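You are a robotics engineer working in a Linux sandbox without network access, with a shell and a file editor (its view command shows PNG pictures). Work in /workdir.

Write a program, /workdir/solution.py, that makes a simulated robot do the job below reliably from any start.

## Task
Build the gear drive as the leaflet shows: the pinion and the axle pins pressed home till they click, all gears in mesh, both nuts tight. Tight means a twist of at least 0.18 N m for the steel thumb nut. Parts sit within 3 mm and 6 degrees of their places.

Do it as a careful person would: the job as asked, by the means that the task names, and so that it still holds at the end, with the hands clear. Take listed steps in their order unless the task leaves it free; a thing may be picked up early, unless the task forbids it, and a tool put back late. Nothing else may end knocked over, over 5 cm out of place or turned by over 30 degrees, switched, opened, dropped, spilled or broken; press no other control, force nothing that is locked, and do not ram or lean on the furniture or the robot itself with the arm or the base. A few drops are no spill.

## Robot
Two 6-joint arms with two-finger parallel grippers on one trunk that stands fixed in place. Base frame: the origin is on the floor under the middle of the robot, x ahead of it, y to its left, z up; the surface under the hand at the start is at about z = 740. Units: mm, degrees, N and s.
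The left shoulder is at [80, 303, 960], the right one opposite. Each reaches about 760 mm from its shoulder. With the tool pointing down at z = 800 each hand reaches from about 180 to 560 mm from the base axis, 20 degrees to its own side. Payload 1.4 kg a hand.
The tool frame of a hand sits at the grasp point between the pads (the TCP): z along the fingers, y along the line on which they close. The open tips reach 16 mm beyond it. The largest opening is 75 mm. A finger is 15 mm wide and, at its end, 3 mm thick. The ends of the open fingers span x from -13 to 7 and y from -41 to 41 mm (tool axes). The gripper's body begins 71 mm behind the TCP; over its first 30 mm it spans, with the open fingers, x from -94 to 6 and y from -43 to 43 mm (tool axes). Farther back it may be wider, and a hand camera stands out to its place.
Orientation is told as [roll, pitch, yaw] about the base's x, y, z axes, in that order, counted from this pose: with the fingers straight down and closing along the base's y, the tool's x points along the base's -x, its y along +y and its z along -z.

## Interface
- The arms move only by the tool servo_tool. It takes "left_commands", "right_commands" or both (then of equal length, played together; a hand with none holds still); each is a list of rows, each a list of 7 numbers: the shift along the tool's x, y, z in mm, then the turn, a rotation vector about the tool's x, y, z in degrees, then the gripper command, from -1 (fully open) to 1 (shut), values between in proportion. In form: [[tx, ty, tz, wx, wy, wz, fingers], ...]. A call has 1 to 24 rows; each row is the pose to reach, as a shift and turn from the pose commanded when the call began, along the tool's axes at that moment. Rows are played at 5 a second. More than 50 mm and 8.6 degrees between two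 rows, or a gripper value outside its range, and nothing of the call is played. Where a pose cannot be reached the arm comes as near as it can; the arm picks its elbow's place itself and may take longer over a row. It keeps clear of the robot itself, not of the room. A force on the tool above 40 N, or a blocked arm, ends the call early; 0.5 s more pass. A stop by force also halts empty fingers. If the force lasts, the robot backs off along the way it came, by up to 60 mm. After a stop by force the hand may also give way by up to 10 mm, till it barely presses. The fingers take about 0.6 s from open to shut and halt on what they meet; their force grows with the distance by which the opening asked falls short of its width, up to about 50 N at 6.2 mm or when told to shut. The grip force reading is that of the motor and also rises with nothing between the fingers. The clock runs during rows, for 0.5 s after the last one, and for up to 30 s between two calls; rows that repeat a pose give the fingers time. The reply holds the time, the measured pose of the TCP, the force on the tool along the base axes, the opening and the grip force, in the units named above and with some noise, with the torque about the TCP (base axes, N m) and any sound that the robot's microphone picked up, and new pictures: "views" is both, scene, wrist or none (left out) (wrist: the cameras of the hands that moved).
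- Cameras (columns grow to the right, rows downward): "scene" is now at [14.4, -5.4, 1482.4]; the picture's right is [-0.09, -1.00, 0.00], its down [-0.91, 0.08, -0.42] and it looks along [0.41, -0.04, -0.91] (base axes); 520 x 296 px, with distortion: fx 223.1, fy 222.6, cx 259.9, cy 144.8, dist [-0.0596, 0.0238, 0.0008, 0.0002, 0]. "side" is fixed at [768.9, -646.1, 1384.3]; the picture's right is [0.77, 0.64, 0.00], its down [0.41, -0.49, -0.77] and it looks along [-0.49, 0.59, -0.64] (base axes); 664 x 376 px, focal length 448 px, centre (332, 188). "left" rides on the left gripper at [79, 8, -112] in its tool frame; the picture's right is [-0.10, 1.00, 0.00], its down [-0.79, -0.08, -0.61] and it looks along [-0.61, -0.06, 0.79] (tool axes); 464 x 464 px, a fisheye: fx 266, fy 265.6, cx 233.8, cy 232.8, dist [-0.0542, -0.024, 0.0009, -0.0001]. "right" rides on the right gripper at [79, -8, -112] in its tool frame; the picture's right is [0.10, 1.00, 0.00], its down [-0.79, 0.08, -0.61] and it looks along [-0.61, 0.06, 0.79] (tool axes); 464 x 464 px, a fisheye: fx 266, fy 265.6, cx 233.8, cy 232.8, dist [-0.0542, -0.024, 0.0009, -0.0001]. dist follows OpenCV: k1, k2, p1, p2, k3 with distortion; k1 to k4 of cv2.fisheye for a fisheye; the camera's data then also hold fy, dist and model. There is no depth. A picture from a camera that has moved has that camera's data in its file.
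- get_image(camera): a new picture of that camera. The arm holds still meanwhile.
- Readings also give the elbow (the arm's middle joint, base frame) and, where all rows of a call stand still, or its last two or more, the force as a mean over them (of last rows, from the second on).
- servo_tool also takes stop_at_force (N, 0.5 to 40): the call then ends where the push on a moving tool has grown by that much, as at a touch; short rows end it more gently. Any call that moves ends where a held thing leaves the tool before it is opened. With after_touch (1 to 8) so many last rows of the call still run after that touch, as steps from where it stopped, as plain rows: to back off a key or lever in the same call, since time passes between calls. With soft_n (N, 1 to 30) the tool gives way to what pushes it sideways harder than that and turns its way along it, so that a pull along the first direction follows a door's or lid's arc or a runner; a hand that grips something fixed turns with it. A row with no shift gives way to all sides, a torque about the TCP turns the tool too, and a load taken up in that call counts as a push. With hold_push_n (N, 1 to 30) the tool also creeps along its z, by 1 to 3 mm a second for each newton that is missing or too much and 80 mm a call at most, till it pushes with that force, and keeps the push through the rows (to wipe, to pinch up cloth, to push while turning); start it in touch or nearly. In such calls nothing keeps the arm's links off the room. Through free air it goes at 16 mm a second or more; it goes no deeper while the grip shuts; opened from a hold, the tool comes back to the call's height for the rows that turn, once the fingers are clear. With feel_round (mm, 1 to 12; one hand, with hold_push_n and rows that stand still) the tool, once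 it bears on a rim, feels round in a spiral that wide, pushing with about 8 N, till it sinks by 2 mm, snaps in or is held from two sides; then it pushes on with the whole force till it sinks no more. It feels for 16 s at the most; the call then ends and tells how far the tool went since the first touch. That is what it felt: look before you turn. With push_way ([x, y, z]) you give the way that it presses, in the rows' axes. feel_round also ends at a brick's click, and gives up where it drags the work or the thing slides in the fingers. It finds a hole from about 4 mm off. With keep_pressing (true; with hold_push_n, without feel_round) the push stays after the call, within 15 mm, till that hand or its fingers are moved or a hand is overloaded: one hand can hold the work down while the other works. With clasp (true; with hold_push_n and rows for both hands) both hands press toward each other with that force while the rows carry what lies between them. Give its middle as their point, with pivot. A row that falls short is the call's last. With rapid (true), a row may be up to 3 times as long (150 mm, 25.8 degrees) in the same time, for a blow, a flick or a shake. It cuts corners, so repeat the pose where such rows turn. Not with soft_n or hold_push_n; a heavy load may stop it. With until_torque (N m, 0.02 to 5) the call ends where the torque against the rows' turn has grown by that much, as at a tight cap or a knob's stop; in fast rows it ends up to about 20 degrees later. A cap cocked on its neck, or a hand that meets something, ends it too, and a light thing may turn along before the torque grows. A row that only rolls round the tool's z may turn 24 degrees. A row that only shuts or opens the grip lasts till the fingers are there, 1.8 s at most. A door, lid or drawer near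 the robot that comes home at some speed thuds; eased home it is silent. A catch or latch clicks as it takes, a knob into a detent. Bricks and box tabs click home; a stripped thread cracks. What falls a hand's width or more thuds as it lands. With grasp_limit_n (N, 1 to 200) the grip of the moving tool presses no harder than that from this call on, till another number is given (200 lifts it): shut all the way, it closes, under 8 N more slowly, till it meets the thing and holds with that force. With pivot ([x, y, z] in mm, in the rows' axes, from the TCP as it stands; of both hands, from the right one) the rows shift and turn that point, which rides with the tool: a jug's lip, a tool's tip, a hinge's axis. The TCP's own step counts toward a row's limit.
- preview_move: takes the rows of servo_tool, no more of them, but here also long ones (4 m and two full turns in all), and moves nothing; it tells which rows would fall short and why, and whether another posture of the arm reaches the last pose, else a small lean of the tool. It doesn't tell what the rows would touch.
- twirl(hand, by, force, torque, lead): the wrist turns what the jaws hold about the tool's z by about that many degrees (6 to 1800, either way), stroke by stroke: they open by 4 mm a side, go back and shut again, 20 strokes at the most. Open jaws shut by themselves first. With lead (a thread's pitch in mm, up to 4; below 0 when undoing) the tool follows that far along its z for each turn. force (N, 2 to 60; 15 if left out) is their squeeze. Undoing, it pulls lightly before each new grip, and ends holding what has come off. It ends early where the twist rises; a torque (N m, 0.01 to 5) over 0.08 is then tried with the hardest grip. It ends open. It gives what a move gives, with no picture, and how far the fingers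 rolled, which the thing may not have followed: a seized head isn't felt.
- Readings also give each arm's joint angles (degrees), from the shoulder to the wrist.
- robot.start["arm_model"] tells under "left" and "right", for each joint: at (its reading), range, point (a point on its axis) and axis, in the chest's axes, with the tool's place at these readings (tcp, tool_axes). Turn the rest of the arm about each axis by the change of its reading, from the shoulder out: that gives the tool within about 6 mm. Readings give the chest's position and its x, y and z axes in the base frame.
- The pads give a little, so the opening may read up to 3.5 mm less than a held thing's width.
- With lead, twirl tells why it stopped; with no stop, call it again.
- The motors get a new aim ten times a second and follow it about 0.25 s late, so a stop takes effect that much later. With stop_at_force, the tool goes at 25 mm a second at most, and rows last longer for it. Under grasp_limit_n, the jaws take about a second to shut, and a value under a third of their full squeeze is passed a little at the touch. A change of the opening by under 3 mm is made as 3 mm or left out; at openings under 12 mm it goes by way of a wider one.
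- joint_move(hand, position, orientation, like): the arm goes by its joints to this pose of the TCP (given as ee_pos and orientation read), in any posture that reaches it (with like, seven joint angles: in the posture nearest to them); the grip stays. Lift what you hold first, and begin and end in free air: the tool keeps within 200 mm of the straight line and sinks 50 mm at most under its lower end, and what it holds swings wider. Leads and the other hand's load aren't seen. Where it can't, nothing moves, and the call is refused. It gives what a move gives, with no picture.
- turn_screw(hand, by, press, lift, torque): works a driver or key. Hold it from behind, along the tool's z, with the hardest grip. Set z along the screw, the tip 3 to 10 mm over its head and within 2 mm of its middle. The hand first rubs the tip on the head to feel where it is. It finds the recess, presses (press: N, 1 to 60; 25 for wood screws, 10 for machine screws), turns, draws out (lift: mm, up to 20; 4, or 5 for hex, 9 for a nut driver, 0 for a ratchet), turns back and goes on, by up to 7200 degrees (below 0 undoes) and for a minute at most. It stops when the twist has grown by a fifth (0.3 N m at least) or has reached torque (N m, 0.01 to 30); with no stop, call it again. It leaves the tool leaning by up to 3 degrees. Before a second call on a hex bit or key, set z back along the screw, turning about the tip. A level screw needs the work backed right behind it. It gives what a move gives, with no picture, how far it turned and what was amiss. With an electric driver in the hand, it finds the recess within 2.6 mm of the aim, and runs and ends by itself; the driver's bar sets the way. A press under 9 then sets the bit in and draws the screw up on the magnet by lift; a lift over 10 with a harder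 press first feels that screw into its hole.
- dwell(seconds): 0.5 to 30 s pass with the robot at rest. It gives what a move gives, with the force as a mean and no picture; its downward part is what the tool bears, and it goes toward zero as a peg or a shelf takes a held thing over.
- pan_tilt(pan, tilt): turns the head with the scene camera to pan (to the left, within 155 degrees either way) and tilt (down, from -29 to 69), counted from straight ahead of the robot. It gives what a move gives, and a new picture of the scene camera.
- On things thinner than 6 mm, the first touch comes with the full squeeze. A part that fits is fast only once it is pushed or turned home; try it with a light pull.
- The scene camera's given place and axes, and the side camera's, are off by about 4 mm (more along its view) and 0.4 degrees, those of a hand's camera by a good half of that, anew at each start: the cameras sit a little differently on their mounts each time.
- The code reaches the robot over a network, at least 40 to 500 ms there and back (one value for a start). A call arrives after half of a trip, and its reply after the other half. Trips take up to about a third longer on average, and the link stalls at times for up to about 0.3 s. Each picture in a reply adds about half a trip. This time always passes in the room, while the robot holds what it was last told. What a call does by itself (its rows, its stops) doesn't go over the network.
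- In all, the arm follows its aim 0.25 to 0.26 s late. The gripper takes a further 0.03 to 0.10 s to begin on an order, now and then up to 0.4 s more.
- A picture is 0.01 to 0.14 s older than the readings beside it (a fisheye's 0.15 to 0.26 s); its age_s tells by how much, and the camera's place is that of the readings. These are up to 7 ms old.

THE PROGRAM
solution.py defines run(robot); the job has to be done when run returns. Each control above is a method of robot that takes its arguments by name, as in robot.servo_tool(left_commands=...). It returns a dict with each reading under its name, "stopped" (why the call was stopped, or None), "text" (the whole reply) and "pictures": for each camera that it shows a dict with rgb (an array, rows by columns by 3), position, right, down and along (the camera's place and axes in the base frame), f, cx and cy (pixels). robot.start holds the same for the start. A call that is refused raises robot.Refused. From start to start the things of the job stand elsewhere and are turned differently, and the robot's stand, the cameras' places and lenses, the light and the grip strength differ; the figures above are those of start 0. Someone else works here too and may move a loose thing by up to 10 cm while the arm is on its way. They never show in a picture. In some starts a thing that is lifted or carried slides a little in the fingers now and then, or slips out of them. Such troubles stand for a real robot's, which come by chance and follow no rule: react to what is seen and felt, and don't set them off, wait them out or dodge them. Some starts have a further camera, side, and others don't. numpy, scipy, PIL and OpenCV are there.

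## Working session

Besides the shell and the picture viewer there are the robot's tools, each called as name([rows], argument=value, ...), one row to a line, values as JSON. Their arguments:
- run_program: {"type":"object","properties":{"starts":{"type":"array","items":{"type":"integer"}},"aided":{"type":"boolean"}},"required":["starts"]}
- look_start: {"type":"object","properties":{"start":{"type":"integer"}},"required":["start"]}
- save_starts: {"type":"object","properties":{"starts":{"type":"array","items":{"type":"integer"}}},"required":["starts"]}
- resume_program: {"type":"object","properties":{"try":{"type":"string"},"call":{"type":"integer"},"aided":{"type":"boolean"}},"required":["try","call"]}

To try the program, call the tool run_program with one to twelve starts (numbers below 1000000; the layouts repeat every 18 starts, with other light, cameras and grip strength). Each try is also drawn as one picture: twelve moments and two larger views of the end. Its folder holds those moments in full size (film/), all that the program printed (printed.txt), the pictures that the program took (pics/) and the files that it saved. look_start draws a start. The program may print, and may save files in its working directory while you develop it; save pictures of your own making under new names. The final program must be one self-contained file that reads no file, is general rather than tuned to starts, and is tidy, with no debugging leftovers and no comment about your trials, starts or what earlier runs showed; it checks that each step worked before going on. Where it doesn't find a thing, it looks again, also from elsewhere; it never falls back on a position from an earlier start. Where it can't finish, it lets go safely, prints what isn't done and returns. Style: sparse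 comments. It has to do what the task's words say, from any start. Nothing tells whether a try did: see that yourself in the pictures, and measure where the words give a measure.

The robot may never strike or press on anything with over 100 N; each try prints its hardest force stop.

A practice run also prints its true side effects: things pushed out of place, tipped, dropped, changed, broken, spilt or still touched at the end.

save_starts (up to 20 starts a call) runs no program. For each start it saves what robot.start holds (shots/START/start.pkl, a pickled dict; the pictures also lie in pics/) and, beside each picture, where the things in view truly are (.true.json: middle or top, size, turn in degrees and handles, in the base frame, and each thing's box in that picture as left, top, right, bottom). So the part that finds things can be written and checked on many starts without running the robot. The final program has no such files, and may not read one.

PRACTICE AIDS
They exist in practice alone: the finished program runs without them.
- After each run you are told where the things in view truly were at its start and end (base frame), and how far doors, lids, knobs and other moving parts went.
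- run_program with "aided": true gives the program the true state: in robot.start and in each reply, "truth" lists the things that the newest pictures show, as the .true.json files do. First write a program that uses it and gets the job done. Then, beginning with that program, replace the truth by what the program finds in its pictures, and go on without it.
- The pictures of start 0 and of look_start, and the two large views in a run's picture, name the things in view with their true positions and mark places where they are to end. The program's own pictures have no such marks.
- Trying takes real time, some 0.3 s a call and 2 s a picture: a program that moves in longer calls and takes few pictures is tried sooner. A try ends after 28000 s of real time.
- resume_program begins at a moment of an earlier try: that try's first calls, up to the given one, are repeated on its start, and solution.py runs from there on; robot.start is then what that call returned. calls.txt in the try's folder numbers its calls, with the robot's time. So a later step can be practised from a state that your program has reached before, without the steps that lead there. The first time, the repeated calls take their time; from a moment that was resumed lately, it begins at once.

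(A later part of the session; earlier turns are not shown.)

```bash
cd /workdir; cat src/e_chain.py src/f_arm.py src/g_room.py
```

```text
# ---------------------------------------------------------------- kinematics

# Spread of what the motors do not know: the plate's pose, each joint's offset and
# its sag under load, the hand's seat, and each joint's play.
ERRORS = np.array([9, 9, 9, 0.8, 0.8, 1] + [0.8, 0.8, 0.8, 2.5, 2.5, 2.5] + [0.01, 0.05, 0.15, 0.3, 0.3, 0.01]
                  + [1.2, 1.2, 2, 0.3, 0.3, 0.01] + [0.07] * 6)
SAG = slice(12, 18)
PLAY = slice(24, 30)
LINK_WEIGHTS = np.array([0, 12, 9, 4.5, 4, 5]) / 1000


class Chain:
    """The six joints of an arm, and what has been learnt of their errors."""

    def __init__(self, model, chest):
        self.turning = [i for i, (low, high) in enumerate(model['range']) if high > low]
        self.zero, self.limits, points, axes = (np.array(model[key], float)[self.turning]
                                                for key in ('at', 'range', 'point', 'axis'))
        self.points, self.axes = points + chest, unit(axes)
        hand_turn = Rotation.from_matrix(np.array(model['tool_axes']).T).as_rotvec(degrees=True)
        self.hand = frame(np.array(model['tcp']) + chest, hand_turn)
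        self.screws = np.zeros((6, 4, 4))
        self.screws[:, :3, :3] = np.cross(self.axes[:, None], np.eye(3)).swapaxes(1, 2)
        self.screws[:, :3, 3] = np.cross(self.points, self.axes)
        self.squares = self.screws @ self.screws
        self.stand = np.eye(4)
        self.errors = np.zeros(len(ERRORS))
        self.errors[SAG] = 0, 0.06, 0, 0.5, 0.4, 0
        self.cov = np.diag(ERRORS ** 2)
        self.last_seen = self.zero

    @property
    def base(self):
        """The robot's true pose by the plate."""
        return twist(self.errors[:6]) @ self.stand

    def links(self, joints):
        """The hand's pose as the motors read it, with each joint's point and axis."""
        angles = np.radians(joints - self.zero)[..., None, None]
        poses = np.eye(4) + np.sin(angles) * self.screws + (1 - np.cos(angles)) * self.squares
        for i in range(1, 6):
            poses[..., i, :, :] = poses[..., i - 1, :, :] @ poses[..., i, :, :]
        turns = poses[..., :3, :3]
        return (poses[..., 5, :, :] @ self.hand,
                (turns @ self.points[..., None])[..., 0] + poses[..., :3, 3],
                (turns @ self.axes[..., None])[..., 0])

    def read(self, joints):
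        return self.links(joints)[0]

    def loads(self, joints):
        """The torque of the arm's own weight about each joint, in N m."""
        hand, points, axes = self.links(joints)
        middles = (points + np.concatenate([points[..., 1:, :], hand[..., None, :3, 3]], -2)) / 2
        beyond = np.triu(np.ones((6, 6))) * LINK_WEIGHTS
        moments = beyond @ middles - beyond.sum(1)[:, None] * points
        return (np.cross(UP, moments) * axes).sum(-1)

    def pose(self, joints, errors=None):
        """The hand's true pose over the plate."""
        errors = self.errors if errors is None else errors
        true = joints + errors[..., 6:12] + errors[..., SAG] * self.loads(joints) + errors[..., PLAY]
        return twist(errors[..., :6]) @ self.stand @ self.read(true) @ twist(errors[..., 18:24])

    def jacobian(self, joints, true=True):
        """Shift (mm) and turn (degrees) of the hand for a degree of each joint."""
        hand, points, axes = self.links(joints)
        shifts = np.radians(np.cross(axes, hand[..., None, :3, 3] - points))
        turn = self.stand[:3, :3] if true else np.eye(3)
        return np.concatenate([shifts @ turn.T, axes @ turn.T], -1).swapaxes(-1, -2)

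    def solve(self, goal, joints, true=True):
        """Joints that bring the hand to goal, and whether they do."""
        batch, goal = goal.shape[:-2], goal.reshape(-1, 4, 4)
        joints = np.broadcast_to(joints, batch + (6,)).reshape(-1, 6).astype(float)
        weights = np.array([1, 1, 1, 4, 4, 4.0])
        low, high = self.limits.T
        misses, going = np.full(len(goal), np.inf), np.arange(len(goal))
        for turn in range(25):
            if not len(going):
                break
            pose = self.pose(joints[going]) if true else self.read(joints[going])
            miss = untwist(goal[going] @ inverse(pose))
            miss[:, :3] = goal[going, :3, 3] - pose[:, :3, 3]
            miss *= weights
            gaining = (norm(miss) > 0.02) & ((norm(miss) < 0.9 * misses[going]) | (turn < 5))
            misses[going] = norm(miss)
            going, miss = going[gaining], miss[gaining]
            slopes = self.jacobian(joints[going], true) * weights[:, None]
            across = slopes.swapaxes(-1, -2)
            step = np.linalg.solve(across @ slopes + 0.01 * np.eye(6), across @ miss[..., None])[..., 0]
            step *= np.minimum(1, 20 / (abs(step).max(-1, keepdims=True) + 1e-9))
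            joints[going] = np.clip(joints[going] + step, np.maximum(low, [-180, -180, 15, -180, -180, -180]), high)
        return joints.reshape(batch + (6,)), misses.reshape(batch) < 0.2

    def reach(self, goal):
        """Like solve from any posture, and with room left in every joint."""
        local = inverse(self.stand) @ goal
        way = local[..., :2, 3] - self.points[0, :2]
        azimuth = np.degrees(np.arctan2(way[..., 1], way[..., 0]))
        roll = wrapped(azimuth - hand_yaw(local))
        mirror = self.axes[0, 2]
        seed = np.stack(np.broadcast_arrays(mirror * azimuth, 30, 95, 30, 90, mirror * np.clip(roll, -110, 110)), -1)
        joints, solved = self.solve(goal, seed)
        return joints, solved & self.roomy(joints)

    def roomy(self, joints):
        low, high = self.limits.T
        return ((joints > low + 6) & (joints < high - 6)).all(-1) & (abs(joints[..., 2] - 93) < 60)

    def loosen(self, joints):
        """Forgets the play of the joints that have moved since the last look; the plate may have shifted, too."""
        kept = np.ones(len(ERRORS))
        kept[PLAY] = 0.95 * np.exp(-abs(joints - self.last_seen) / 15)
        self.errors = self.errors * kept
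        self.cov = self.cov * np.outer(kept, kept) + np.diag((1 - kept ** 2) * ERRORS ** 2)
        self.cov[[0, 1, 5], [0, 1, 5]] += np.array([0.15, 0.15, 0.04]) ** 2
        self.last_seen = joints

    def doubt(self, joints, mount):
        """How the errors move the camera, and the covariance of its pose."""
        nudges = np.vstack([np.zeros(len(ERRORS)), 1e-3 * np.eye(len(ERRORS))])
        cameras = self.pose(joints, self.errors + nudges) @ mount
        slopes = untwist(inverse(cameras[0]) @ cameras[1:]).T / 1e-3
        return slopes, slopes @ self.cov @ slopes.T + np.diag([0.1] * 3 + [0.03] * 3) ** 2

    def learn(self, joints, mount, shift, cov):
        """Takes in where a picture shows the camera to be."""
        slopes, before = self.doubt(joints, mount)
        gain = self.cov @ slopes.T @ np.linalg.inv(before)
        self.errors = self.errors + gain @ shift
        self.cov = self.cov - gain @ (before - cov) @ gain.T


# ---------------------------------------------------------------- moving an arm

RUN_UP = np.array([0.7, 1.0, 1.0, 1.3, 1.3, 1.3])
STIFFNESS = np.radians([80, 80, 80, 15, 10, 10])
FRICTION_PER_LOAD = np.array([0, 0.1, 0, 0, 0, 0])
WIND_UP = np.array([0.09, 0.06, 0.02, 0.10, 0.16, 0.17])


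class Arm:
    """Moves a hand by its joints, allowing for their friction."""

    def __init__(self, robot, side):
        self.robot, self.side = robot, side
        self.chain = Chain(robot.start['arm_model'][side], np.array(robot.start['chest position']))
        self.heard = ''
        self.take(robot.start)
        self.grip = -1.0
        self.lags = np.array([[-0.55, -0.55, -0.55, -0.7, -0.85, -0.7], [0.55, 0.4, 0.5, 0.9, 0.85, 0.7]])
        self.mount = inverse(self.chain.read(self.joints)) @ View(robot.start['pictures'][side]).pose
        self.mount_cov = np.diag([1.5, 1.5, 2.5, 0.2, 0.2, 0.2]) ** 2
        self.held = None
        self.mishaps = []

    @property
    def pose(self):
        return self.chain.pose(self.joints)

    def take(self, reply, aim=None):
        """Reads a reply. The links trail the motors by a part of what the motors trail their aim."""
        def value(name):
            return np.array(reply[f'{self.side}_{name}'], float)

        turn = Rotation.from_euler('xyz', value('orientation'), degrees=True).as_rotvec(degrees=True)
        reading = frame(value('ee_pos'), turn) @ FINGERS_DOWN
        self.motors = self.chain.solve(reading, value('joint angles')[self.chain.turning], true=False)[0]
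        self.aim = self.motors if aim is None else np.array(aim, float)
        self.joints = self.motors - WIND_UP * (self.aim - self.motors)
        self.joints[0] -= 0.14 * np.tanh((self.aim - self.motors)[0] / 0.2)
        self.opening = float(value('opening'))
        force = value('mean force' if f'{self.side}_mean force' in reply else 'ft_force')
        self.force = self.chain.stand[:3, :3] @ force
        self.torque = self.chain.stand[:3, :3] @ value('torque')
        self.reply = reply
        self.heard += str(reply.get('heard', ''))

    def jump(self, joints):
        """A move by the joints, after which the commanded pose is known again."""
        pose = self.chain.read(joints)
        like = np.zeros(7)
        like[self.chain.turning] = joints
        angles = Rotation.from_matrix((pose @ FINGERS_DOWN)[:3, :3]).as_euler('xyz', degrees=True)
        with suppress(self.robot.Refused):
            self.take(self.robot.joint_move(hand=self.side, position=pose[:3, 3].tolist(),
                                            orientation=angles.tolist(), like=like.tolist()), joints)

    def play(self, commands, opening=None, hold=2, look=False, **options):
        """Commands these joints, a row each; long steps are divided."""
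        if opening is not None:
            self.grip = float(np.clip(1 - opening / 37.5, -1, 1))
        low, high = self.chain.limits.T
        path = [self.aim]
        for goal in np.clip(np.reshape(commands, (-1, 6)), low + 0.5, high - 0.5):
            step = untwist(inverse(self.chain.read(path[-1])) @ self.chain.read(goal))
            count = int(max(norm(step[:3]) / 42, norm(step[3:]) / 7.5, abs(goal - path[-1]).max() / 9)) + 1
            path += list(np.linspace(path[-1], goal, count + 1)[1:])
        path = path[1:] + [path[-1]] * hold
        end = self.chain.pose(path[-1])
        for part in np.array_split(path, -(-len(path) // 24)):
            path = path[len(part):]
            rows = untwist(inverse(self.chain.read(self.aim)) @ self.chain.read(part))
            if look and not path:
                options['views'] = 'wrist'
            commands = {f'{self.side}_commands': np.c_[rows, np.full(len(rows), self.grip)].tolist()}
            self.take(self.robot.servo_tool(**commands, **options), part[-1])
            remarks = [key for key in self.reply if 'out of reach' in key]
            if self.reply['stopped'] or remarks:
                why = self.reply['stopped'] or remarks[0]
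                self.mishaps.append(end)
                self.take(self.reply)
                self.jump(self.motors)
                raise Trouble(f'the {self.side} arm was stopped: {why}')

    def lag(self, joints, ways):
        """How far the aims must lead the joints to keep them moving these ways."""
        return (np.where(ways > 0, self.lags[1], self.lags[0])
                + ways * FRICTION_PER_LOAD * abs(self.chain.loads(joints)))

    def follow(self, path, learn=False, **options):
        """Leads each joint along the path by its lag; a joint that is to rest is led by less."""
        path = np.reshape(path, (-1, 6))
        steps = np.diff(np.vstack([self.joints, path]), axis=0)
        idle = abs(path - self.joints).max(0) < 0.2
        ways, commands = np.where(self.aim > self.joints, 1, -1), []
        for joints, step in zip(path, steps):
            ways = np.where(idle | (abs(step) < 0.01), ways, np.sign(step))
            lag = self.lag(joints, ways)
            commands.append(np.where(idle, self.joints + 0.55 * lag, joints + lag))
        self.play(commands, **options)
        if learn:
            for i in np.flatnonzero(~idle):
                self.lags[int(ways[i] > 0), i] += 0.5 * np.clip(path[-1, i] - self.joints[i], -0.5, 0.5)

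    def rest(self, **options):
        self.follow([self.joints], **options)

    def straight(self, goal, pace):
        """Joints along a straight line to a pose, slower toward its end."""
        start = self.pose
        shift = goal[:3, 3] - start[:3, 3]
        turn = untwist(goal @ inverse(start))[3:]
        length = max(norm(shift), 4 * norm(turn), 1)
        left = [0.0]
        while left[-1] < length:
            left.append(left[-1] + min(pace, 1.2 + 0.3 * left[-1]))
        shares = 1 - np.array(left[-2::-1]) / left[-1]
        poses = frame(turn=np.outer(shares, turn)) @ start
        poses[:, :3, 3] = start[:3, 3] + np.outer(shares, shift)
        path, solved = self.chain.solve(poses, self.joints)
        if not solved.all():
            raise Trouble(f'the {self.side} arm cannot follow a straight line there')
        return path

    def glide(self, goal, pace=8, **options):
        self.follow(self.straight(goal, pace), **options)

    def sinking(self, joints):
        """How the joints turn while the hand sinks by a millimetre."""
        return np.linalg.solve(self.chain.jacobian(joints), [0, 0, -1, 0, 0, 0])

    def run_up(self, joints):
        """A short, slow path to these joints that loads them the way a descent will."""
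        sink = self.sinking(joints)
        ways = np.where(abs(sink) > 0.015, np.sign(sink), np.where(self.aim > self.joints, 1, -1))
        back = ways * np.maximum(RUN_UP, 8 * abs(sink))
        return joints - np.outer([1, *np.linspace(1, 0, 8)], back)

    def joints_for(self, goal):
        joints, solved = self.chain.solve(goal, self.joints)
        if not solved:
            raise Trouble(f'the {self.side} arm does not reach there')
        return joints

    def miss(self, goal):
        """How far the held part's foot, or else the pads, are from where they should be."""
        points = moved(self.held.pose, self.held.shape.feet) if self.held else [PAD]
        misses = moved(goal, points) - moved(self.pose, points)
        return misses[norm(misses[:, :2]).argmax()]

    def settle(self, goal, tolerance, **options):
        """Runs up to a pose till the hand is within tolerance of it sideways."""
        for attempt in range(4):
            self.follow(self.run_up(self.joints_for(goal)), learn=True, hold=1, **options)
            if norm(self.miss(goal)[:2]) < tolerance * (1 + attempt / 3):
                break

    def press(self, goal, force):
        """Aims each joint beyond the pose by as much as a push straight down takes of it."""
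        joints = self.joints_for(goal)
        jacobian = self.chain.jacobian(joints)
        push = -force * UP
        torques = (push @ np.degrees(jacobian[:3]) + np.cross(goal[:3, :3] @ PAD, push) @ jacobian[3:]) / 1000
        lead = self.lag(joints, np.sign(torques)) * np.minimum(1, abs(torques) / 0.3)
        self.play(np.linspace(self.aim, joints + lead + torques / STIFFNESS * (1 + WIND_UP), 5)[1:], hold=3)

    def misgiving(self, poses):
        """How like each pose is to those in which something has gone wrong."""
        likeness = np.zeros(len(poses))
        for pose in self.mishaps:
            turn = norm(untwist(inverse(pose) @ poses)[:, 3:])
            likeness += np.exp(-(norm(poses[:, :2, 3] - pose[:2, 3]) / 70) ** 2 - (turn / 20) ** 2)
        return likeness

    def view(self):
        """The hand camera's picture of the last call, or a new one."""
        if self.side not in self.reply.get('pictures', {}):
            self.rest(look=True, hold=1)
        view = View(self.reply['pictures'][self.side])
        self.chain.loosen(self.joints)
        view.pose, view.mount, view.opening = self.pose @ self.mount, self.mount, self.opening
        view.on_robot = inverse(self.chain.base) @ view.pose
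        if self.held:
            view.held = [(self.held.pose, self.held.shape.cylinders)]
        view.balance(MAT)
        return view

    def fit_mount(self, view):
        """Finds the camera's place on the hand from the open fingers."""
        view.mount = None
        found = fit(view, lambda eye, coarse: finger_edges(self.opening),
                    lambda values: inverse(self.mount @ twist(values)), self.mount_cov, reach=8)
        if found.share > 0.5:
            self.mount, self.mount_cov = self.mount @ twist(found.values), found.cov
        view.pose, view.mount = self.pose @ self.mount, self.mount
        return found.share > 0.5


# ---------------------------------------------------------------- keeping clear

def box_points(low, high, gap):
    axes = [np.linspace(a, b, int(np.ceil((b - a) / gap)) + 1) for a, b in zip(low, high)]
    points = grid(*axes)
    return points[((points == low) | (points == high)).any(1)]


@cache
def hand_points(opening):
    """Points on the fingers, the gripper's body, the camera and the wrist."""
    points = [box_points((-94, -43, -101), (6, 43, -71), 15), box_points((70, -20, -136), (101, 20, -105), 11),
              box_points((-80, -36, -240), (-8, 36, -120), 36), box_points((0, -10, -126), (70, 10, -116), 20)]
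    for depth in np.r_[0:40:5, 40:88:8]:
        inner, outer = opening / 2, opening / 2 + finger_thickness(depth)
        ring = box_points((finger_back(depth), inner, 0), (7, outer, 0), 5 + depth / 12)
        ring = ring[(ring[:, 0] == 7) | (ring[:, 1] == inner) | (ring[:, 1] == outer)] + (16 - depth) * UP
        points += [ring, ring * (1, -1, 1)]
    return np.vstack(points)


def box_gap(points, low, high):
    outside = np.maximum(low - points, points - high)
    return norm(np.maximum(outside, 0)) + np.minimum(outside.max(-1), 0)


def cylinder_gap(points, cylinders):
    x, y, radius, foot, top = np.asarray(cylinders, float).T
    side = np.hypot(points[..., :1] - x, points[..., 1:2] - y) - radius
    end = np.maximum(foot - points[..., 2:], points[..., 2:] - top)
    return (np.hypot(np.maximum(side, 0), np.maximum(end, 0)) + np.minimum(np.maximum(side, end), 0)).min(-1)


def room_gap(points, robot):
    """Room between points and the plate, the leaflet, the robot's plinth and its arms' feet."""
    x, y, z = np.moveaxis(points, -1, 0)
    leaflet = np.maximum(0.86 * (245 - y) + 0.51 * z, abs(x) - 215)
    in_robot = moved(inverse(robot), points)
    return np.minimum.reduce([box_gap(points, (-142, -57, -5), (142, 57, DECK)), leaflet - 10,
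                              box_gap(in_robot, *PLINTH) - 4,
                              cylinder_gap(in_robot, [(60, side, 70, 857, 1020) for side in (-300, 300)])])


def extent(shape):
    x, y, radius, _, top = np.asarray(shape.cylinders, float).T
    return np.hypot(np.hypot(x, y) + radius, top).max()


def surface(shape):
    return np.vstack([(x, y, z) + radius * radial(np.arange(0, 360, 30))
                      for x, y, radius, foot, top in shape.cylinders for z in (foot, top)])
```

```bash
cd /workdir; cat src/h_find.py src/i_bench.py
```

```text
# ---------------------------------------------------------------- finding things

def find_plate(view, table):
    """The plate's pose in the robot's frame, from a picture of the head's camera."""
    pace = 4.0
    xs, ys = np.arange(60, 800, pace), np.arange(-500, 500, pace)
    points = moved(inverse(view.pose), grid(xs, ys, [table + DECK])).reshape(len(xs), len(ys), 3)
    top = sample(view.blurred(0.7), view.pixels(points))
    top /= np.median(top, (0, 1)) / MAT_COLOUR
    best = (0, None)
    for yaw in range(0, 360, 4):
        cells = grid(np.arange(-42, 43) * pace, np.arange(-42, 43) * pace, [0])
        x, y, _ = moved(spin(-yaw), cells).T
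        model = np.where(((abs(x) < 130) & (abs(y) < 45))[:, None], (225, 195, 135), MAT_COLOUR)
        grey = (abs(np.hypot(x - RING, y) - 28) < 3.5) & (x < RING + 20)
        model[grey | (np.hypot(x[:, None] - SOCKETS, y[:, None]).min(1) < 9)] = 120
        mask = ((abs(x) < 160) & (abs(y) < 80)).reshape(85, 85)
        model = (model.reshape(85, 85, 3) - model[mask.ravel()].mean(0)) * mask[..., None]
        match = cv2.matchTemplate(top, model.astype(np.float32), cv2.TM_CCORR)
        inside = mask.astype(np.float32)
        sums = np.dstack([cv2.matchTemplate(top[..., k], inside, cv2.TM_CCORR) for k in range(3)])
        spread = cv2.matchTemplate((top ** 2).sum(2), inside, cv2.TM_CCORR) - (sums ** 2).sum(2) / mask.sum()
        _, score, _, (j, i) = cv2.minMaxLoc(match / np.sqrt(np.maximum(spread, 1e5) * (model ** 2).sum()))
        if score > best[0]:
            best = (score, frame((xs[i + 42], ys[j + 42], table), yaw * UP))
    score, rough = best
    if score < 0.55:
        return None
    found = fit(view, Plate().edges, lambda values: inverse(view.pose) @ rough @ twist(values),
                np.diag([8, 8, 15, 0.05, 0.05, 3]) ** 2, reach=4)
    return rough @ twist(found.values) if found.share > 0.4 else None


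CELL = 2.0
CELLS = np.arange(-470, 471, CELL), np.arange(-240, 241, CELL)


def from_above(views, tint, height):
    """A map of how well the pictures show this tint at this height, and of where they show anything."""
    total = weight = np.float32(1e-12)
    for view in views:
        points = np.float32(moved(inverse(view.pose), grid(*CELLS, [height])))
        pixels = np.clip(view.pixels(points), 0, view.size - 1)
        nearness = sample(view.clear, pixels) * (100 / norm(points)) ** 4
        total, weight = total + nearness * sample(view.likeness(tint), pixels), weight + nearness
    seen = weight > 1e-4
    return [np.float32(image).reshape(len(CELLS[0]), -1) for image in (seen * total / weight, seen)]


def contrast(like, seen, inside, outside):
    """The mean likeness under one mask less that under another, at every place."""
    means = []
    for mask in (inside, outside):
        sums = [cv2.filter2D(image, -1, np.float32(mask / mask.sum())) for image in (like, seen)]
        means.append(sums[0] / np.maximum(sums[1], 0.75))
    return means[0] - means[1]


def candidates(shape, views):
    """Poses on the mat at which the colours suggest this shape, each with its score."""
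    reach = 70 if isinstance(shape, Bar) else int(shape.badge[1] / CELL) + 5
    cells = CELL * grid(*2 * [np.arange(-reach, reach + 1)], [0]).reshape(2 * reach + 1, -1, 3)
    if isinstance(shape, Bar):
        maps, yaws = from_above(views, TINTS[shape.step], shape.rest + shape.height), np.arange(0, 180, 4)
        beyond = [(abs(moved(spin(-yaw), cells)) - (128, 11, 99)).max(-1) for yaw in yaws]
        scores = np.array([contrast(*maps, out < 0, (out > 2) & (out < 10)) for out in beyond])
    else:
        inner, outer, *heights = shape.badge
        yaws, radii = [0], norm(cells)
        masks = (radii >= inner) & (radii <= outer), abs(radii - outer - 6) <= 2.5
        scores = np.mean([[contrast(*from_above(views, TINTS[shape.step], z), *masks)] for z in heights], 0)
    best = scores.max(0)
    peaks = np.argwhere((best == cv2.dilate(best, np.ones((9, 9)))) & (best > 0.15))
    found = [(best[i, j], frame((CELLS[0][i], CELLS[1][j], shape.rest), yaws[scores[:, i, j].argmax()] * UP))
             for i, j in peaks]
    return sorted(found, key=lambda pair: -pair[0])


def best_turn(view, shape, pose):
    """The turn about its axis at which the part's marks stand out most; pose is in the camera's frame."""
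    marks, turns = shape.marks(), shape.turns
    points = moved(pose @ spin(turns), marks[:, :3])
    seen = sample(view.clear, view.pixels(points))
    if shape.teeth:
        local = moved(spin(turns), marks[:, :3]).reshape(-1, 3)
        seen *= ~blocked(local, inverse(pose)[:3, 3], shape.solid).reshape(seen.shape)
    colours = np.log(sample(view.blurred(0.7), view.pixels(points)) + 8)
    score = 0
    for level in np.unique(marks[:, 2]) if shape.teeth else [marks[:, 2]]:
        weight = (seen * (marks[:, 2] == level))[..., None]
        mean = (weight * colours).sum((0, 1)) / (weight.sum() + 1e-6)
        score = score + (weight * (colours - mean) * marks[:, 3:]).sum((1, 2))
    return turns[np.argmax(score)]


def measure(view, shape, model, pose, spread, pivot=np.eye(4), fresh=False):
    """Fits a part that is expected at pose in the camera's frame, give or take spread about its pivot."""
    def place(values):
        return pose @ pivot @ twist(values) @ inverse(pivot)

    def refine(start, reach):
        turn = spin(best_turn(view, shape, place(start)) if shape.teeth or fresh and shape.keyed else 0)
        found = fit(view, model, lambda values: place(values) @ turn, cov, start, reach)
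        return place(found.values) @ turn, found

    cov = np.diag(spread) ** 2
    if shape.teeth:
        tries = [refine(fit(view, lambda eye, coarse: model(eye, True), place, cov).values, 2.5)]
    else:
        tries = [refine(np.zeros(6), None)]
    if tries[0][1].share < 0.62 and not fresh:
        wide = 0.7 * np.diag(spread)[np.array(spread) * (1, 1, 1, 0, 0, 0) > 0.9]
        tries += [refine(start, 2.5) for start in np.vstack([np.zeros(6), wide, -wide])]
    return max(tries, key=lambda pair: pair[1].hits.sum())


# ---------------------------------------------------------------- the workplace

HOME = np.array([-35, -8, 104, 76, 90, 0.0])
SURE = 0.45


@dataclass(eq=False)
class Thing:
    shape: object
    pose: np.ndarray
    fixed: bool = False
    lost: bool = False

    def gap(self, points):
        return cylinder_gap(moved(inverse(self.pose), points.reshape(-1, 3)), self.shape.cylinders).reshape(points.shape[:-1])


class Bench:
    """Both arms and what is known of the things before them."""

    def __init__(self, robot):
        self.robot = robot
        self.arms = [Arm(robot, 'left'), Arm(robot, 'right')]
        self.plate = Thing(Plate(), np.eye(4), True)
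        self.things = []
        self.wanted = dict(KIT)
        self.random = np.random.default_rng(0)

    def gap(self, arm, poses, opening, without=(), load=None):
        """The least room round the hand in each of these poses, the mat aside."""
        points = hand_points(round(opening))
        if load:
            points = np.vstack([points, moved(load.pose, surface(load.shape))])
        points = moved(np.reshape(poses, (-1, 4, 4)), points)
        gaps = room_gap(points, arm.chain.base)
        for thing in [self.plate] + self.things:
            if thing not in without:
                near = (norm(points - thing.pose[:3, 3]) < extent(thing.shape) + 25)
                gaps[near] = np.minimum(gaps[near], thing.gap(points[near]))
        return gaps.min(1, initial=25)

    def lowest(self, arm, poses, opening=None):
        points = hand_points(round(arm.opening if opening is None else opening))
        if arm.held:
            points = np.vstack([points, moved(arm.held.pose, surface(arm.held.shape))])
        return moved(poses, points)[..., 2].min(-1)

    def above(self, arm, pose, height):
        """A pose this much higher; beside the plinth it is also farther from that."""
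        beside = moved(inverse(arm.chain.base), pose[:3, 3])[0] < PLINTH[1, 0] + 40
        aside = np.multiply.outer(beside * np.minimum(height / 2, 15), arm.chain.stand[:3, 0])
        return frame(aside) @ raised(pose, height)

    def way_up(self, arm, joints, floor):
        """Joints that lift the hand and its load above floor, straight up as far as that goes."""
        path, pose = [joints], arm.chain.pose(joints)
        heights = np.arange(20, floor - self.lowest(arm, pose) + 20, 20)
        if len(heights):
            for higher, solved in zip(*arm.chain.solve(self.above(arm, pose, heights), joints)):
                if not (solved and higher[2] > 28):
                    break
                path.append(higher)
        while self.lowest(arm, arm.chain.pose(path[-1])) < floor - 1 and len(path) < 30:
            path.append(np.minimum(path[-1] + (0, -3, 0, 3, 0, 0), arm.chain.limits[:, 1] - 3))
        return path

    def travel(self, arm, goal, settle=False, **options):
        """Moves to these joints over everything that stands in the way."""
        ending = arm.run_up(goal) if settle else [goal]
        opening = max(arm.opening, options.get('opening') or 0)
        for floor in (80, 115, 160, 210):
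            up, down = self.way_up(arm, arm.joints, floor), self.way_up(arm, ending[0], floor)
            count = int(abs(down[-1] - up[-1]).max() / 1.5) + 2
            across = arm.chain.pose(np.linspace(up[-1], down[-1], count))
            if min(self.gap(arm, across, opening, load=arm.held).min(), self.lowest(arm, across).min()) > 16:
                break
        else:
            raise Trouble(f'there is no free way for the {arm.side} arm')
        shares = (1 - np.cos(np.linspace(0, np.pi, count // 4 + 2)[1:, None])) / 2
        arm.follow(up[1:] + list(up[-1] + shares * (down[-1] - up[-1])) + down[-2::-1] + list(ending[1:]),
                   learn=settle, **options)

    def park(self, arm):
        if abs(arm.joints - HOME).max() > 5:
            self.travel(arm, HOME, hold=0)
            arm.jump(HOME)

    def use(self, arm):
        for other in self.arms:
            if other is not arm:
                self.park(other)

    def unhidden(self, thing, edges, eye):
        """The edges of a thing that no other thing hides."""
        for other in [self.plate] + self.things:
            if other is not thing and not other.lost:
                to_other = inverse(other.pose) @ thing.pose
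                wider = np.array(other.shape.cylinders, float) + (0, 0, 1, 0, 0.5)
                edges = edges[~blocked(moved(to_other, edges[:, :3]), moved(to_other, eye), wider)]
        return edges

    def sight_plate(self, arm, view):
        """Corrects the arm's model by where the picture shows the plate."""
        cov = arm.chain.doubt(arm.joints, arm.mount)[1]
        vague = np.trace(cov[:3, :3]) > 30
        for attempt in range(8 if vague else 1):
            start = self.random.multivariate_normal(np.zeros(6), cov) if attempt else None
            found = fit(view, lambda eye, coarse: self.unhidden(self.plate, Plate().edges(eye, coarse), eye),
                        lambda values: inverse(view.pose @ twist(values)), cov, start)
            if found.share > 0.65 and found.hits.sum() > (120 if vague else 40):
                arm.chain.learn(arm.joints, arm.mount, found.values, found.cov)
                view.pose = arm.pose @ arm.mount
                return True
        return False

    def showing(self, view, thing):
        """The share of a thing's edges that a picture can show."""
        pose = inverse(view.pose) @ thing.pose
        edges = thing.shape.edges(inverse(pose)[:3, 3], True)
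        free = self.unhidden(thing, edges, inverse(pose)[:3, 3])
        return view.shows(moved(pose, free[:, :3])).sum() / len(edges)

    def sight(self, view, thing, spread, fresh=False):
        """Where the picture shows a standing thing, and how well it fits there."""
        pose, found = measure(view, thing.shape,
                              lambda eye, coarse: self.unhidden(thing, thing.shape.edges(eye, coarse), eye),
                              inverse(view.pose) @ thing.pose, spread, fresh=fresh)
        return view.pose @ pose, found

    def confirm(self, views, thing, fresh=False):
        """Checks a loose thing in its best picture and corrects its pose. Gives the share of edges found."""
        ranks = [(self.showing(view, thing), norm(view.pose[:3, 3] - thing.pose[:3, 3]), view) for view in views]
        showing, distance, view = max(ranks, key=lambda rank: rank[0] ** 2 / rank[1])
        if showing < 0.55 or distance > 480:
            return None
        pose, found = self.sight(view, thing, (3, 3, 0.7, 0.2, 0.2, 3), fresh)
        if found.share > SURE:
            thing.pose = frame((*pose[:2, 3], thing.pose[2, 3]), heading(pose) * UP)
        return found.share

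    def update(self, views, near=np.inf):
        """Checks the loose things in these pictures, and searches them for what is missing."""
        for thing in self.things:
            if not thing.fixed and min(norm(view.pose[:3, 3] - thing.pose[:3, 3]) for view in views) < near:
                share = self.confirm(views, thing)
                thing.lost = thing.lost if share is None else share < SURE
        for shape in PARTS:
            count = self.wanted[shape.name]
            missing = count - len(self.loose(shape))
            if missing <= 0:
                continue
            finds = []
            for score, pose in [pair for pair in candidates(shape, views) if self.vacant(pair[1][:3, 3])][:missing + 3]:
                thing = Thing(shape, pose)
                share = self.confirm(views, thing, fresh=True) or 0
                if share > SURE and score * share > 0.22:
                    finds.append((score * share, thing))
            for _, thing in sorted(finds, key=lambda pair: -pair[0]):
                if len(self.loose(shape)) < count and self.vacant(thing.pose[:3, 3]):
                    lost = [other for other in self.things if other.shape.name == shape.name and other.lost]
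                    if lost:
                        self.things.remove(min(lost, key=lambda other: norm(other.pose[:3, 3] - thing.pose[:3, 3])))
                    self.things.append(thing)

    def loose(self, shape):
        return [thing for thing in self.things if thing.shape.name == shape.name and not (thing.fixed or thing.lost)]

    def vacant(self, place):
        column = np.array([(*place[:2], z) for z in (3, 14)])
        return ((abs(place[0]) > 133 or abs(place[1]) > 48)
                and all(thing.lost or thing.gap(column).min() > 3 for thing in self.things))

    def viewpoints(self, arm, spots, tilts, height):
        """Joints from which the hand's camera sees one of these spots."""
        options = grid(range(len(spots)), np.arange(0, 360, 20), tilts)
        poses = hand_pose((0, 0, height), options[:, 1], options[:, 2])
        eyes, ways = moved(poses, arm.mount[None, :3, 3])[:, 0], poses[:, :3, :3] @ (-0.26, 0, 0.97)
        seen = eyes - ways * eyes[:, 2:] / ways[:, 2:]
        shifts = np.c_[np.array(spots, float)[options[:, 0].astype(int), :2] - seen[:, :2], np.zeros(len(seen))]
        poses = frame(shifts) @ poses
        joints, good = arm.chain.reach(poses)
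        good &= ~behind_plinth(*(moved(inverse(arm.chain.base), points + shifts) for points in (seen, eyes)))
        good &= arm.misgiving(poses) < 0.7
        good[good] = (self.gap(arm, poses[good], 75) > 20) & (self.lowest(arm, poses[good], 75) > height - 45)
        return joints[good], options[good]

    def find_stand(self):
        for arm in self.arms:
            arm.jump(HOME)
        for pan, tilt in ((0, 60), (15, 55), (-15, 55), (0, 45), (0, 68)):
            plate = find_plate(View(self.robot.pan_tilt(pan=pan, tilt=tilt)['pictures']['scene']), 745)
            if plate is not None:
                for arm in self.arms:
                    arm.chain.stand = inverse(plate)
                return
        raise Trouble('the base plate is not to be seen')

    def calibrate(self, arm):
        """Looks at the plate from the postures in which the arm's model is least sure."""
        self.use(arm)
        seen = 0
        for attempt in range(12):
            if seen < 2:
                joints, options = self.viewpoints(arm, [(0, 0)], (10, 25), 170)
                order = np.argsort(abs(wrapped(options[:, 1] - 90)) + abs(joints[:, 5]) / 2 + options[:, 2])
                goal = joints[order[attempt % len(order)]]
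            else:
                joints, _ = self.viewpoints(arm, [(-50, 0), (50, 0)], (-15, 0, 20, 40), 135)
                goal = max(joints, key=lambda q: np.linalg.slogdet(arm.chain.doubt(q, arm.mount)[1])[1])
            self.travel(arm, goal, look=True, opening=75)
            view = arm.view()
            if attempt < 3:
                arm.fit_mount(view)
            seen += self.sight_plate(arm, view)
            if seen == 8:
                return
        if seen < 4:
            raise Trouble(f'the {arm.side} camera does not find the plate')
```

```bash
cd /workdir; cat src/j_work.py
```

```text
# ---------------------------------------------------------------- handling parts

TILTS = np.array([-35, -25, -16, -8, 0, 8, 16, 25, 33, 40, 47, 54])
SPOTS = [(90, -110), (300, -100), (300, 110), (90, 130)]
SEARCH = [(0, 0), (0, 0), (1.1, 0), (-1.1, 0), (0, 0), (0, 0.9), (0, -0.9), (2.2, 0), (-2.2, 0),
          (1.2, 1), (-1.2, -1), (1.2, -1), (-1.2, 1), (3.3, 0), (-3.3, 0)]


@dataclass
class Seat:
    """Where a part belongs. Its foot meets its mate at the height mouth, and is in once it is depth below it.

    pitch is the turn after which the part fits again, 0 for any turn.
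    """
    pose: np.ndarray
    mouth: float
    pitch: float = 0
    depth: float = 4
    clicks: bool = False

    @property
    def lift(self):
        return self.mouth - self.pose[2, 3]


@dataclass
class Grasp:
    cost: float
    arm: Arm = None
    thing: Thing = None
    grip: Grip = None
    yaw: float = 0
    tilt: float = 0

    @property
    def pose(self):
        turn = heading(self.thing.pose) if self.thing.shape.keyed else 0
        return frame(self.thing.pose[:3, 3], turn * UP) @ self.grip.hand(self.yaw, self.tilt)


@dataclass(eq=False)
class Held:
    """A part in the fingers, with its pose in the hand's frame now and as it was taken."""
    shape: Shape
    grip: Grip
    pose: np.ndarray
    taken: np.ndarray


class Worker(Bench):
    """Finds, takes and sets parts."""

    def look(self, arm):
        view = arm.view()
        self.sight_plate(arm, view)
        return view

    def look_at(self, spot, arm=None, height=200, scatter=0):
        """A picture of this spot from above, or None where the arm cannot take one."""
        arm = arm or self.arms[int(moved(inverse(self.arms[0].chain.stand), (*spot[:2], 0))[1] < 0)]
        for _ in range(3):
            joints, options = self.viewpoints(arm, [spot], (-30, -20, -10, 0, 10, 20, 30, 40), height)
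            if not len(joints):
                break
            costs = abs(joints[:, 5]) / 3 + abs(options[:, 2]) + self.random.uniform(0, scatter, len(joints))
            with suppress(Trouble):
                self.use(arm)
                self.travel(arm, joints[costs.argmin()], look=True, opening=75)
                return self.look(arm)
        return None

    def survey(self, arm, scatter=0):
        """Pictures of this arm's half of the mat."""
        spots = np.array(SPOTS) * (-1 if arm.side == 'left' else 1, 1) + self.random.uniform(-scatter, scatter, (4, 2))
        return [view for spot in spots if (view := self.look_at(spot, arm, 200 - scatter, scatter))]

    def prepare(self):
        self.find_stand()
        views = []
        for arm in self.arms:
            self.calibrate(arm)
            views += self.survey(arm)
        self.update(views)
        for score, pose in candidates(STAND, views):
            if score > 0.4 and self.vacant(pose[:3, 3]):
                self.things.append(Thing(STAND, pose, True))

    def seek(self, shape):
        """The loose things of a kind. Looks for those that are gone, first where they were."""
        def found():
            return len(self.loose(shape)) >= self.wanted[shape.name]

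        for thing in [thing for thing in self.things if thing.shape.name == shape.name and thing.lost]:
            views = []
            for scatter in (0, 50, 50):
                spot = thing.pose[:2, 3] + self.random.uniform(-scatter, scatter, 2)
                if not found() and (view := self.look_at(spot, None, 180, scatter)):
                    views.append(view)
                    self.update(views, 400)
        for scatter in (0, 40, 60):
            for arm in self.arms:
                if not found() and (scatter == 0 or not self.loose(shape)):
                    self.update(self.survey(arm, scatter))
        if not self.loose(shape):
            raise Trouble(f'no {shape.name} is to be seen')
        return self.loose(shape)

    def sight_held(self, arm, view, start, spread):
        """Where the picture shows the part to be in the hand."""
        held, hidden = arm.held, view.held
        hand = inverse(start)
        pivot = frame(moved(hand, PAD)[2] * UP, hand_yaw(hand) * UP)
        view.held = []
        pose, found = measure(view, held.shape, held.shape.edges, inverse(arm.mount) @ start, spread, pivot)
        view.held = hidden
        return arm.mount @ pose, found

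    def holds(self, arm):
        return arm.opening > 0.7 * arm.held.grip.width - 1

    def check_hold(self, arm):
        """Looks at the plate and at the part in the fingers, which may have slid."""
        held = arm.held
        if not self.holds(arm):
            raise Trouble(f'the {held.shape.name} has slipped out of the fingers')
        view = self.look(arm)
        pose, found = self.sight_held(arm, view, held.taken, (0.5, 0.4, 1.2, 0.3, 0.6, 1.5))
        slid, other = self.sight_held(arm, view, held.taken, (1.2, 0.5, 5, 0.4, 3, 2))
        if other.hits.sum() > 1.15 * found.hits.sum() + 2 and other.share > SURE:
            trace('slid', untwist(inverse(held.taken) @ slid), found.hits.sum(), other.hits.sum(), len(other.hits))
            held.pose = held.taken = slid
        elif found.share > 0.35:
            held.pose = pose
        else:
            trace('hold unseen', found.share, other.share)
        return view

    def effort(self, arm, poses, lift, opening, without=()):
        """How awkward it is to work in each pose and to rise from it; infinite where it cannot be done."""
        joints, good = arm.chain.reach(poses)
        costs = np.full(len(poses), np.inf)
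        if good.any():
            poses, joints, points = poses[good], joints[good], hand_points(round(opening))
            higher, solved = arm.chain.solve(raised(poses, lift), joints)
            gaps = self.gap(arm, poses, opening, without)
            possible = solved & arm.chain.roomy(higher) & (gaps > 1.8) & (moved(poses, points)[..., 2].min(1) > 2)
            strain = np.maximum(0, 65 - higher[:, 2]) / 2 + np.maximum(0, abs(higher[:, 5]) - 60) / 5
            to_plinth = box_gap(moved(arm.chain.read(joints), points), *PLINTH).min(1)
            sight = moved(inverse(arm.chain.base) @ poses, [PAD, arm.mount[:3, 3]]).swapaxes(0, 1)
            risk = 4 * np.maximum(0, 22 - to_plinth) + 30 * behind_plinth(*sight) + 25 * arm.misgiving(poses)
            costs[good] = np.where(possible, strain + risk + 60 / np.maximum(gaps, 1), np.inf)
        return costs

    def plan(self, thing, seat=None):
        """The best grasp of a thing with which it also goes to its seat, if one is given."""
        best = Grasp(np.inf)
        for arm in self.arms:
            for grip in thing.shape.grips:
                if grip.cost >= best.cost or grip.ahead and seat is not None:
                    continue
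                hands = grip.hand(*grid(grip.yaws, TILTS).T)
                opening = grip.width + grip.spare
                start = thing.pose if thing.shape.keyed else frame(thing.pose[:3, 3])
                costs = self.effort(arm, start @ hands, max(25, thing.shape.height - grip.floor + 12), opening, [thing])
                costs = costs.reshape(-1, len(TILTS)) + np.maximum(TILTS, -TILTS / 2) + grip.cost
                if seat is not None and costs.min() < np.inf:
                    put = self.effort(arm, seat.pose @ hands, seat.lift + 16, opening, [thing])
                    put = put.reshape(-1, len(TILTS)) + 2 * np.maximum(TILTS - 25, 0)
                    costs += put if thing.shape.keyed else put.min(0)
                i, j = np.unravel_index(costs.argmin(), costs.shape)
                if costs[i, j] < best.cost:
                    best = Grasp(costs[i, j], arm, thing, grip, grip.yaws[i], TILTS[j])
        return best

    def pick(self, grasp):
        """Closes the fingers on a thing, after a look from high above it and one from close by."""
        def hover():
            return self.above(arm, grasp.pose, over)

        arm, thing, grip = grasp.arm, grasp.thing, grasp.grip
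        shape, opening = thing.shape, grip.width + grip.spare
        over = shape.height - grip.floor + 6
        self.use(arm)
        way_down = self.way_up(arm, arm.chain.reach(hover())[0], 80)[::-1]
        self.travel(arm, way_down[0], look=True, opening=opening, grasp_limit_n=200)
        for near in (False, True):
            before = thing.pose
            if near:
                arm.follow(way_down[1:] or way_down, hold=0)
                arm.settle(hover(), 1.5)
            self.update([self.look(arm)], 200 if near else 280)
            if thing.lost or thing not in self.things or norm(thing.pose[:3, 3] - before[:3, 3]) > 6:
                raise Trouble(f'the {shape.name} is not where it was')
            if self.gap(arm, grasp.pose, opening, [thing])[0] < 0.5:
                raise Trouble(f'something is in the way of the {shape.name}')
        if norm(arm.miss(hover())[:2]) > 1.5:
            arm.settle(hover(), 1.2)
        for _ in range(3):
            arm.glide(grasp.pose, 3)
            if arm.miss(grasp.pose)[2] > -1.2:
                break
        trace('grip', arm.miss(grasp.pose), arm.force)
        thing.lost = not thing.fixed
        if arm.miss(grasp.pose)[2] < -3:
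            raise Trouble(f'the fingers do not get down round the {shape.name}')
        arm.rest(opening=0, hold=3, look=True)
        if not -4.5 < arm.opening - grip.width < 1.5:
            self.let_go(arm, opening, over + 10)
            raise Trouble(f'the fingers did not close on the {shape.name}')
        view = self.look(arm)
        pose = inverse(arm.pose) @ thing.pose
        pose[1, 3] -= moved(pose, moved(inverse(pose), PAD)[2] * UP + (grip.ahead, 0, 0))[1]
        arm.held = Held(shape, grip, pose, pose)
        pose, found = self.sight_held(arm, view, pose, (1.5, 0.5, 0.5, 0.4, 0.3, 3))
        if found.share > 0.35:
            arm.held.pose = arm.held.taken = pose
        self.things.remove(thing)
        self.wanted[shape.name] -= not thing.fixed
        if shape is STOOD_PIN:
            arm.held.shape = PIN
            self.things.append(Thing(HOLDER, thing.pose, True))

    def let_go(self, arm, opening, rise):
        arm.rest(hold=1)
        arm.rest(opening=opening, hold=3)
        arm.held = None
        arm.glide(self.above(arm, arm.pose, rise), 6, look=True)

    def release(self, arm):
        grip = arm.held.grip
        self.let_go(arm, grip.width + grip.spare, arm.held.shape.height - grip.floor + 14)

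    def foot(self, arm):
        return arm.pose @ arm.held.pose

    def height(self, arm):
        return moved(self.foot(arm), arm.held.shape.feet)[:, 2].max()

    def hand_at(self, arm, seat, yaw):
        """The hand's pose that has the held part on its seat, looking as near toward yaw as that allows."""
        turn = wrapped(yaw - hand_yaw(seat.pose @ inverse(arm.held.pose)))
        if seat.pitch:
            turn = np.round(turn / seat.pitch) * seat.pitch
        return seat.pose @ spin(turn) @ inverse(arm.held.pose)

    def bring(self, arm, seat):
        """Carries the held part to over its seat; gives the hand's yaw there."""
        grip = arm.held.grip
        hands = self.hand_at(arm, seat, np.arange(0, 360, 5))
        costs = self.effort(arm, hands, seat.lift + 15, grip.width + grip.spare)
        if costs.min() == np.inf:
            raise Trouble(f'the {arm.held.shape.name} cannot be brought to its place as it is held')
        hand = hands[np.argmin(costs + abs(wrapped(hand_yaw(hands) - 90)) / 30)]
        self.travel(arm, arm.chain.reach(raised(hand, seat.lift + 15))[0], settle=True, look=True)
        return hand_yaw(hand)

    def insert(self, arm, seat):
        """Brings the held part's foot past the mouth, trying spots round the likeliest one."""
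        yaw, held = self.bring(arm, seat), arm.held
        self.check_hold(arm)
        arm.settle(raised(self.hand_at(arm, seat, yaw), seat.lift + 6), 1.2)
        self.check_hold(arm)
        for attempt, aside in enumerate(SEARCH):
            goal = frame(moved(spin(yaw), (*aside, 0))) @ self.hand_at(arm, seat, yaw)
            if attempt or norm(arm.miss(goal)[:2]) > 0.6:
                arm.settle(raised(goal, seat.lift + 6), 0.65)
            arm.glide(raised(goal, seat.lift - 10), 1.4, look=True)
            view = self.check_hold(arm)
            above = self.height(arm) - seat.mouth
            trace('insert', attempt, self.foot(arm)[:2, 3] - seat.pose[:2, 3], above, lean(self.foot(arm)), arm.force)
            if above < -seat.depth:
                return
            if above > 1.8 and len(held.shape.feet) == 1:
                lower = held.pose @ frame(-above * UP)
                held.pose = held.taken = self.sight_held(arm, view, lower, (1.5, 0.4, 0.4, 0.3, 0.6, 1.5))[0]
            arm.glide(raised(arm.pose, 9), 3, hold=0)
        raise Trouble(f'the {held.shape.name} does not go in')

    def set_down(self, arm, seat=None):
        """Stands the held part on a free spot of the mat, if possible one from which it gets to its seat."""
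        held = arm.held
        shape = PARTS[-1] if held.shape is BAR else held.shape
        radius = max(np.hypot(x, y) + r for x, y, r, _, _ in shape.cylinders)
        spots = grid(np.arange(-350, 351, 35), np.arange(-165, 166, 33), [4])
        room = np.minimum.reduce([room_gap(spots + height * UP, arm.chain.base) for height in (0, 45)]
                                 + [thing.gap(spots) for thing in self.things])
        spots = spots[room > min(radius, 45) + 18] * (1, 1, 0)
        centre = np.r_[(self.foot(arm) if seat is None else seat.pose)[0, 3], -60, 0]
        spots = spots[np.argsort(norm(spots - centre))[:40]]
        poses = frame(spots[:, None], np.outer(np.arange(0, 360, 30), UP)).reshape(-1, 4, 4)
        hands = poses @ inverse(held.pose)
        costs = self.effort(arm, hands, 20, held.grip.width + 16) + norm(poses[:, :3, 3] - centre) / 12
        order = [i for i in np.argsort(costs) if costs[i] < np.inf and self.gap(arm, hands[i], 0, load=held)[0] > 8]
        if not order:
            raise Trouble(f'there is no room to put the {shape.name} down')
        if not shape.keyed:
            order = [i for k, i in enumerate(order) if i // 12 not in np.array(order[:k]) // 12]
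        if seat is not None:
            order = sorted(order[:14], key=lambda i: costs[i] + min(self.plan(Thing(shape, poses[i]), seat).cost, 500))
        self.travel(arm, arm.chain.reach(raised(hands[order[0]], 16))[0], settle=True, look=True)
        self.check_hold(arm)
        goal = self.hand_at(arm, Seat(poses[order[0]], 0), hand_yaw(arm.pose))
        arm.settle(raised(goal, 6), 2)
        arm.glide(raised(goal, -3), 1.5)
        thing = Thing(shape, frame((*self.foot(arm)[:2, 3], 0), heading(self.foot(arm)) * UP))
        held.grip = replace(held.grip, spare=16)
        self.release(arm)
        self.things.append(thing)
        self.wanted[shape.name] += 1
        self.update([self.look(arm)], 200)

    def fetch(self, shape, seat):
        """Takes a part so that it can go to its seat, by way of a nearer spot if need be; gives the arm."""
        for moves in range(4):
            things = self.seek(shape)
            grasp = min((self.plan(thing, seat) for thing in things), key=lambda grasp: grasp.cost)
            direct = grasp.cost < (np.inf if moves or shape is PIN else 110)
            if not direct:
                grasp = min((self.plan(thing) for thing in things), key=lambda grasp: grasp.cost)
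            trace('plan', direct, grasp.cost, grasp.arm and grasp.arm.side, grasp.yaw, grasp.tilt)
            if grasp.cost == np.inf:
                break
            self.pick(grasp)
            grasp.arm.glide(self.above(grasp.arm, grasp.arm.pose, 22), 4)
            if direct:
                return grasp.arm
            self.set_down(grasp.arm, seat)
        raise Trouble(f'there is no way to take the {shape.name} to its place')

    def recover(self):
        """Gets the hands empty and clear. A part that has slipped out is to be looked for again."""
        for arm in self.arms:
            for _ in range(4):
                with suppress(Trouble):
                    if arm.held and self.holds(arm):
                        self.set_down(arm)
                    elif arm.held:
                        self.things.append(Thing(arm.held.shape, frame((*self.foot(arm)[:2, 3], 0)), lost=True))
                        self.wanted[arm.held.shape.name] += 1
                        arm.held = None
                    if arm.grip == 1:
                        arm.rest(opening=arm.opening + 10, hold=3)
                    self.park(arm)
                    break
            if arm.held:
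                raise Trouble(f'the {arm.held.shape.name} cannot be put down')
```

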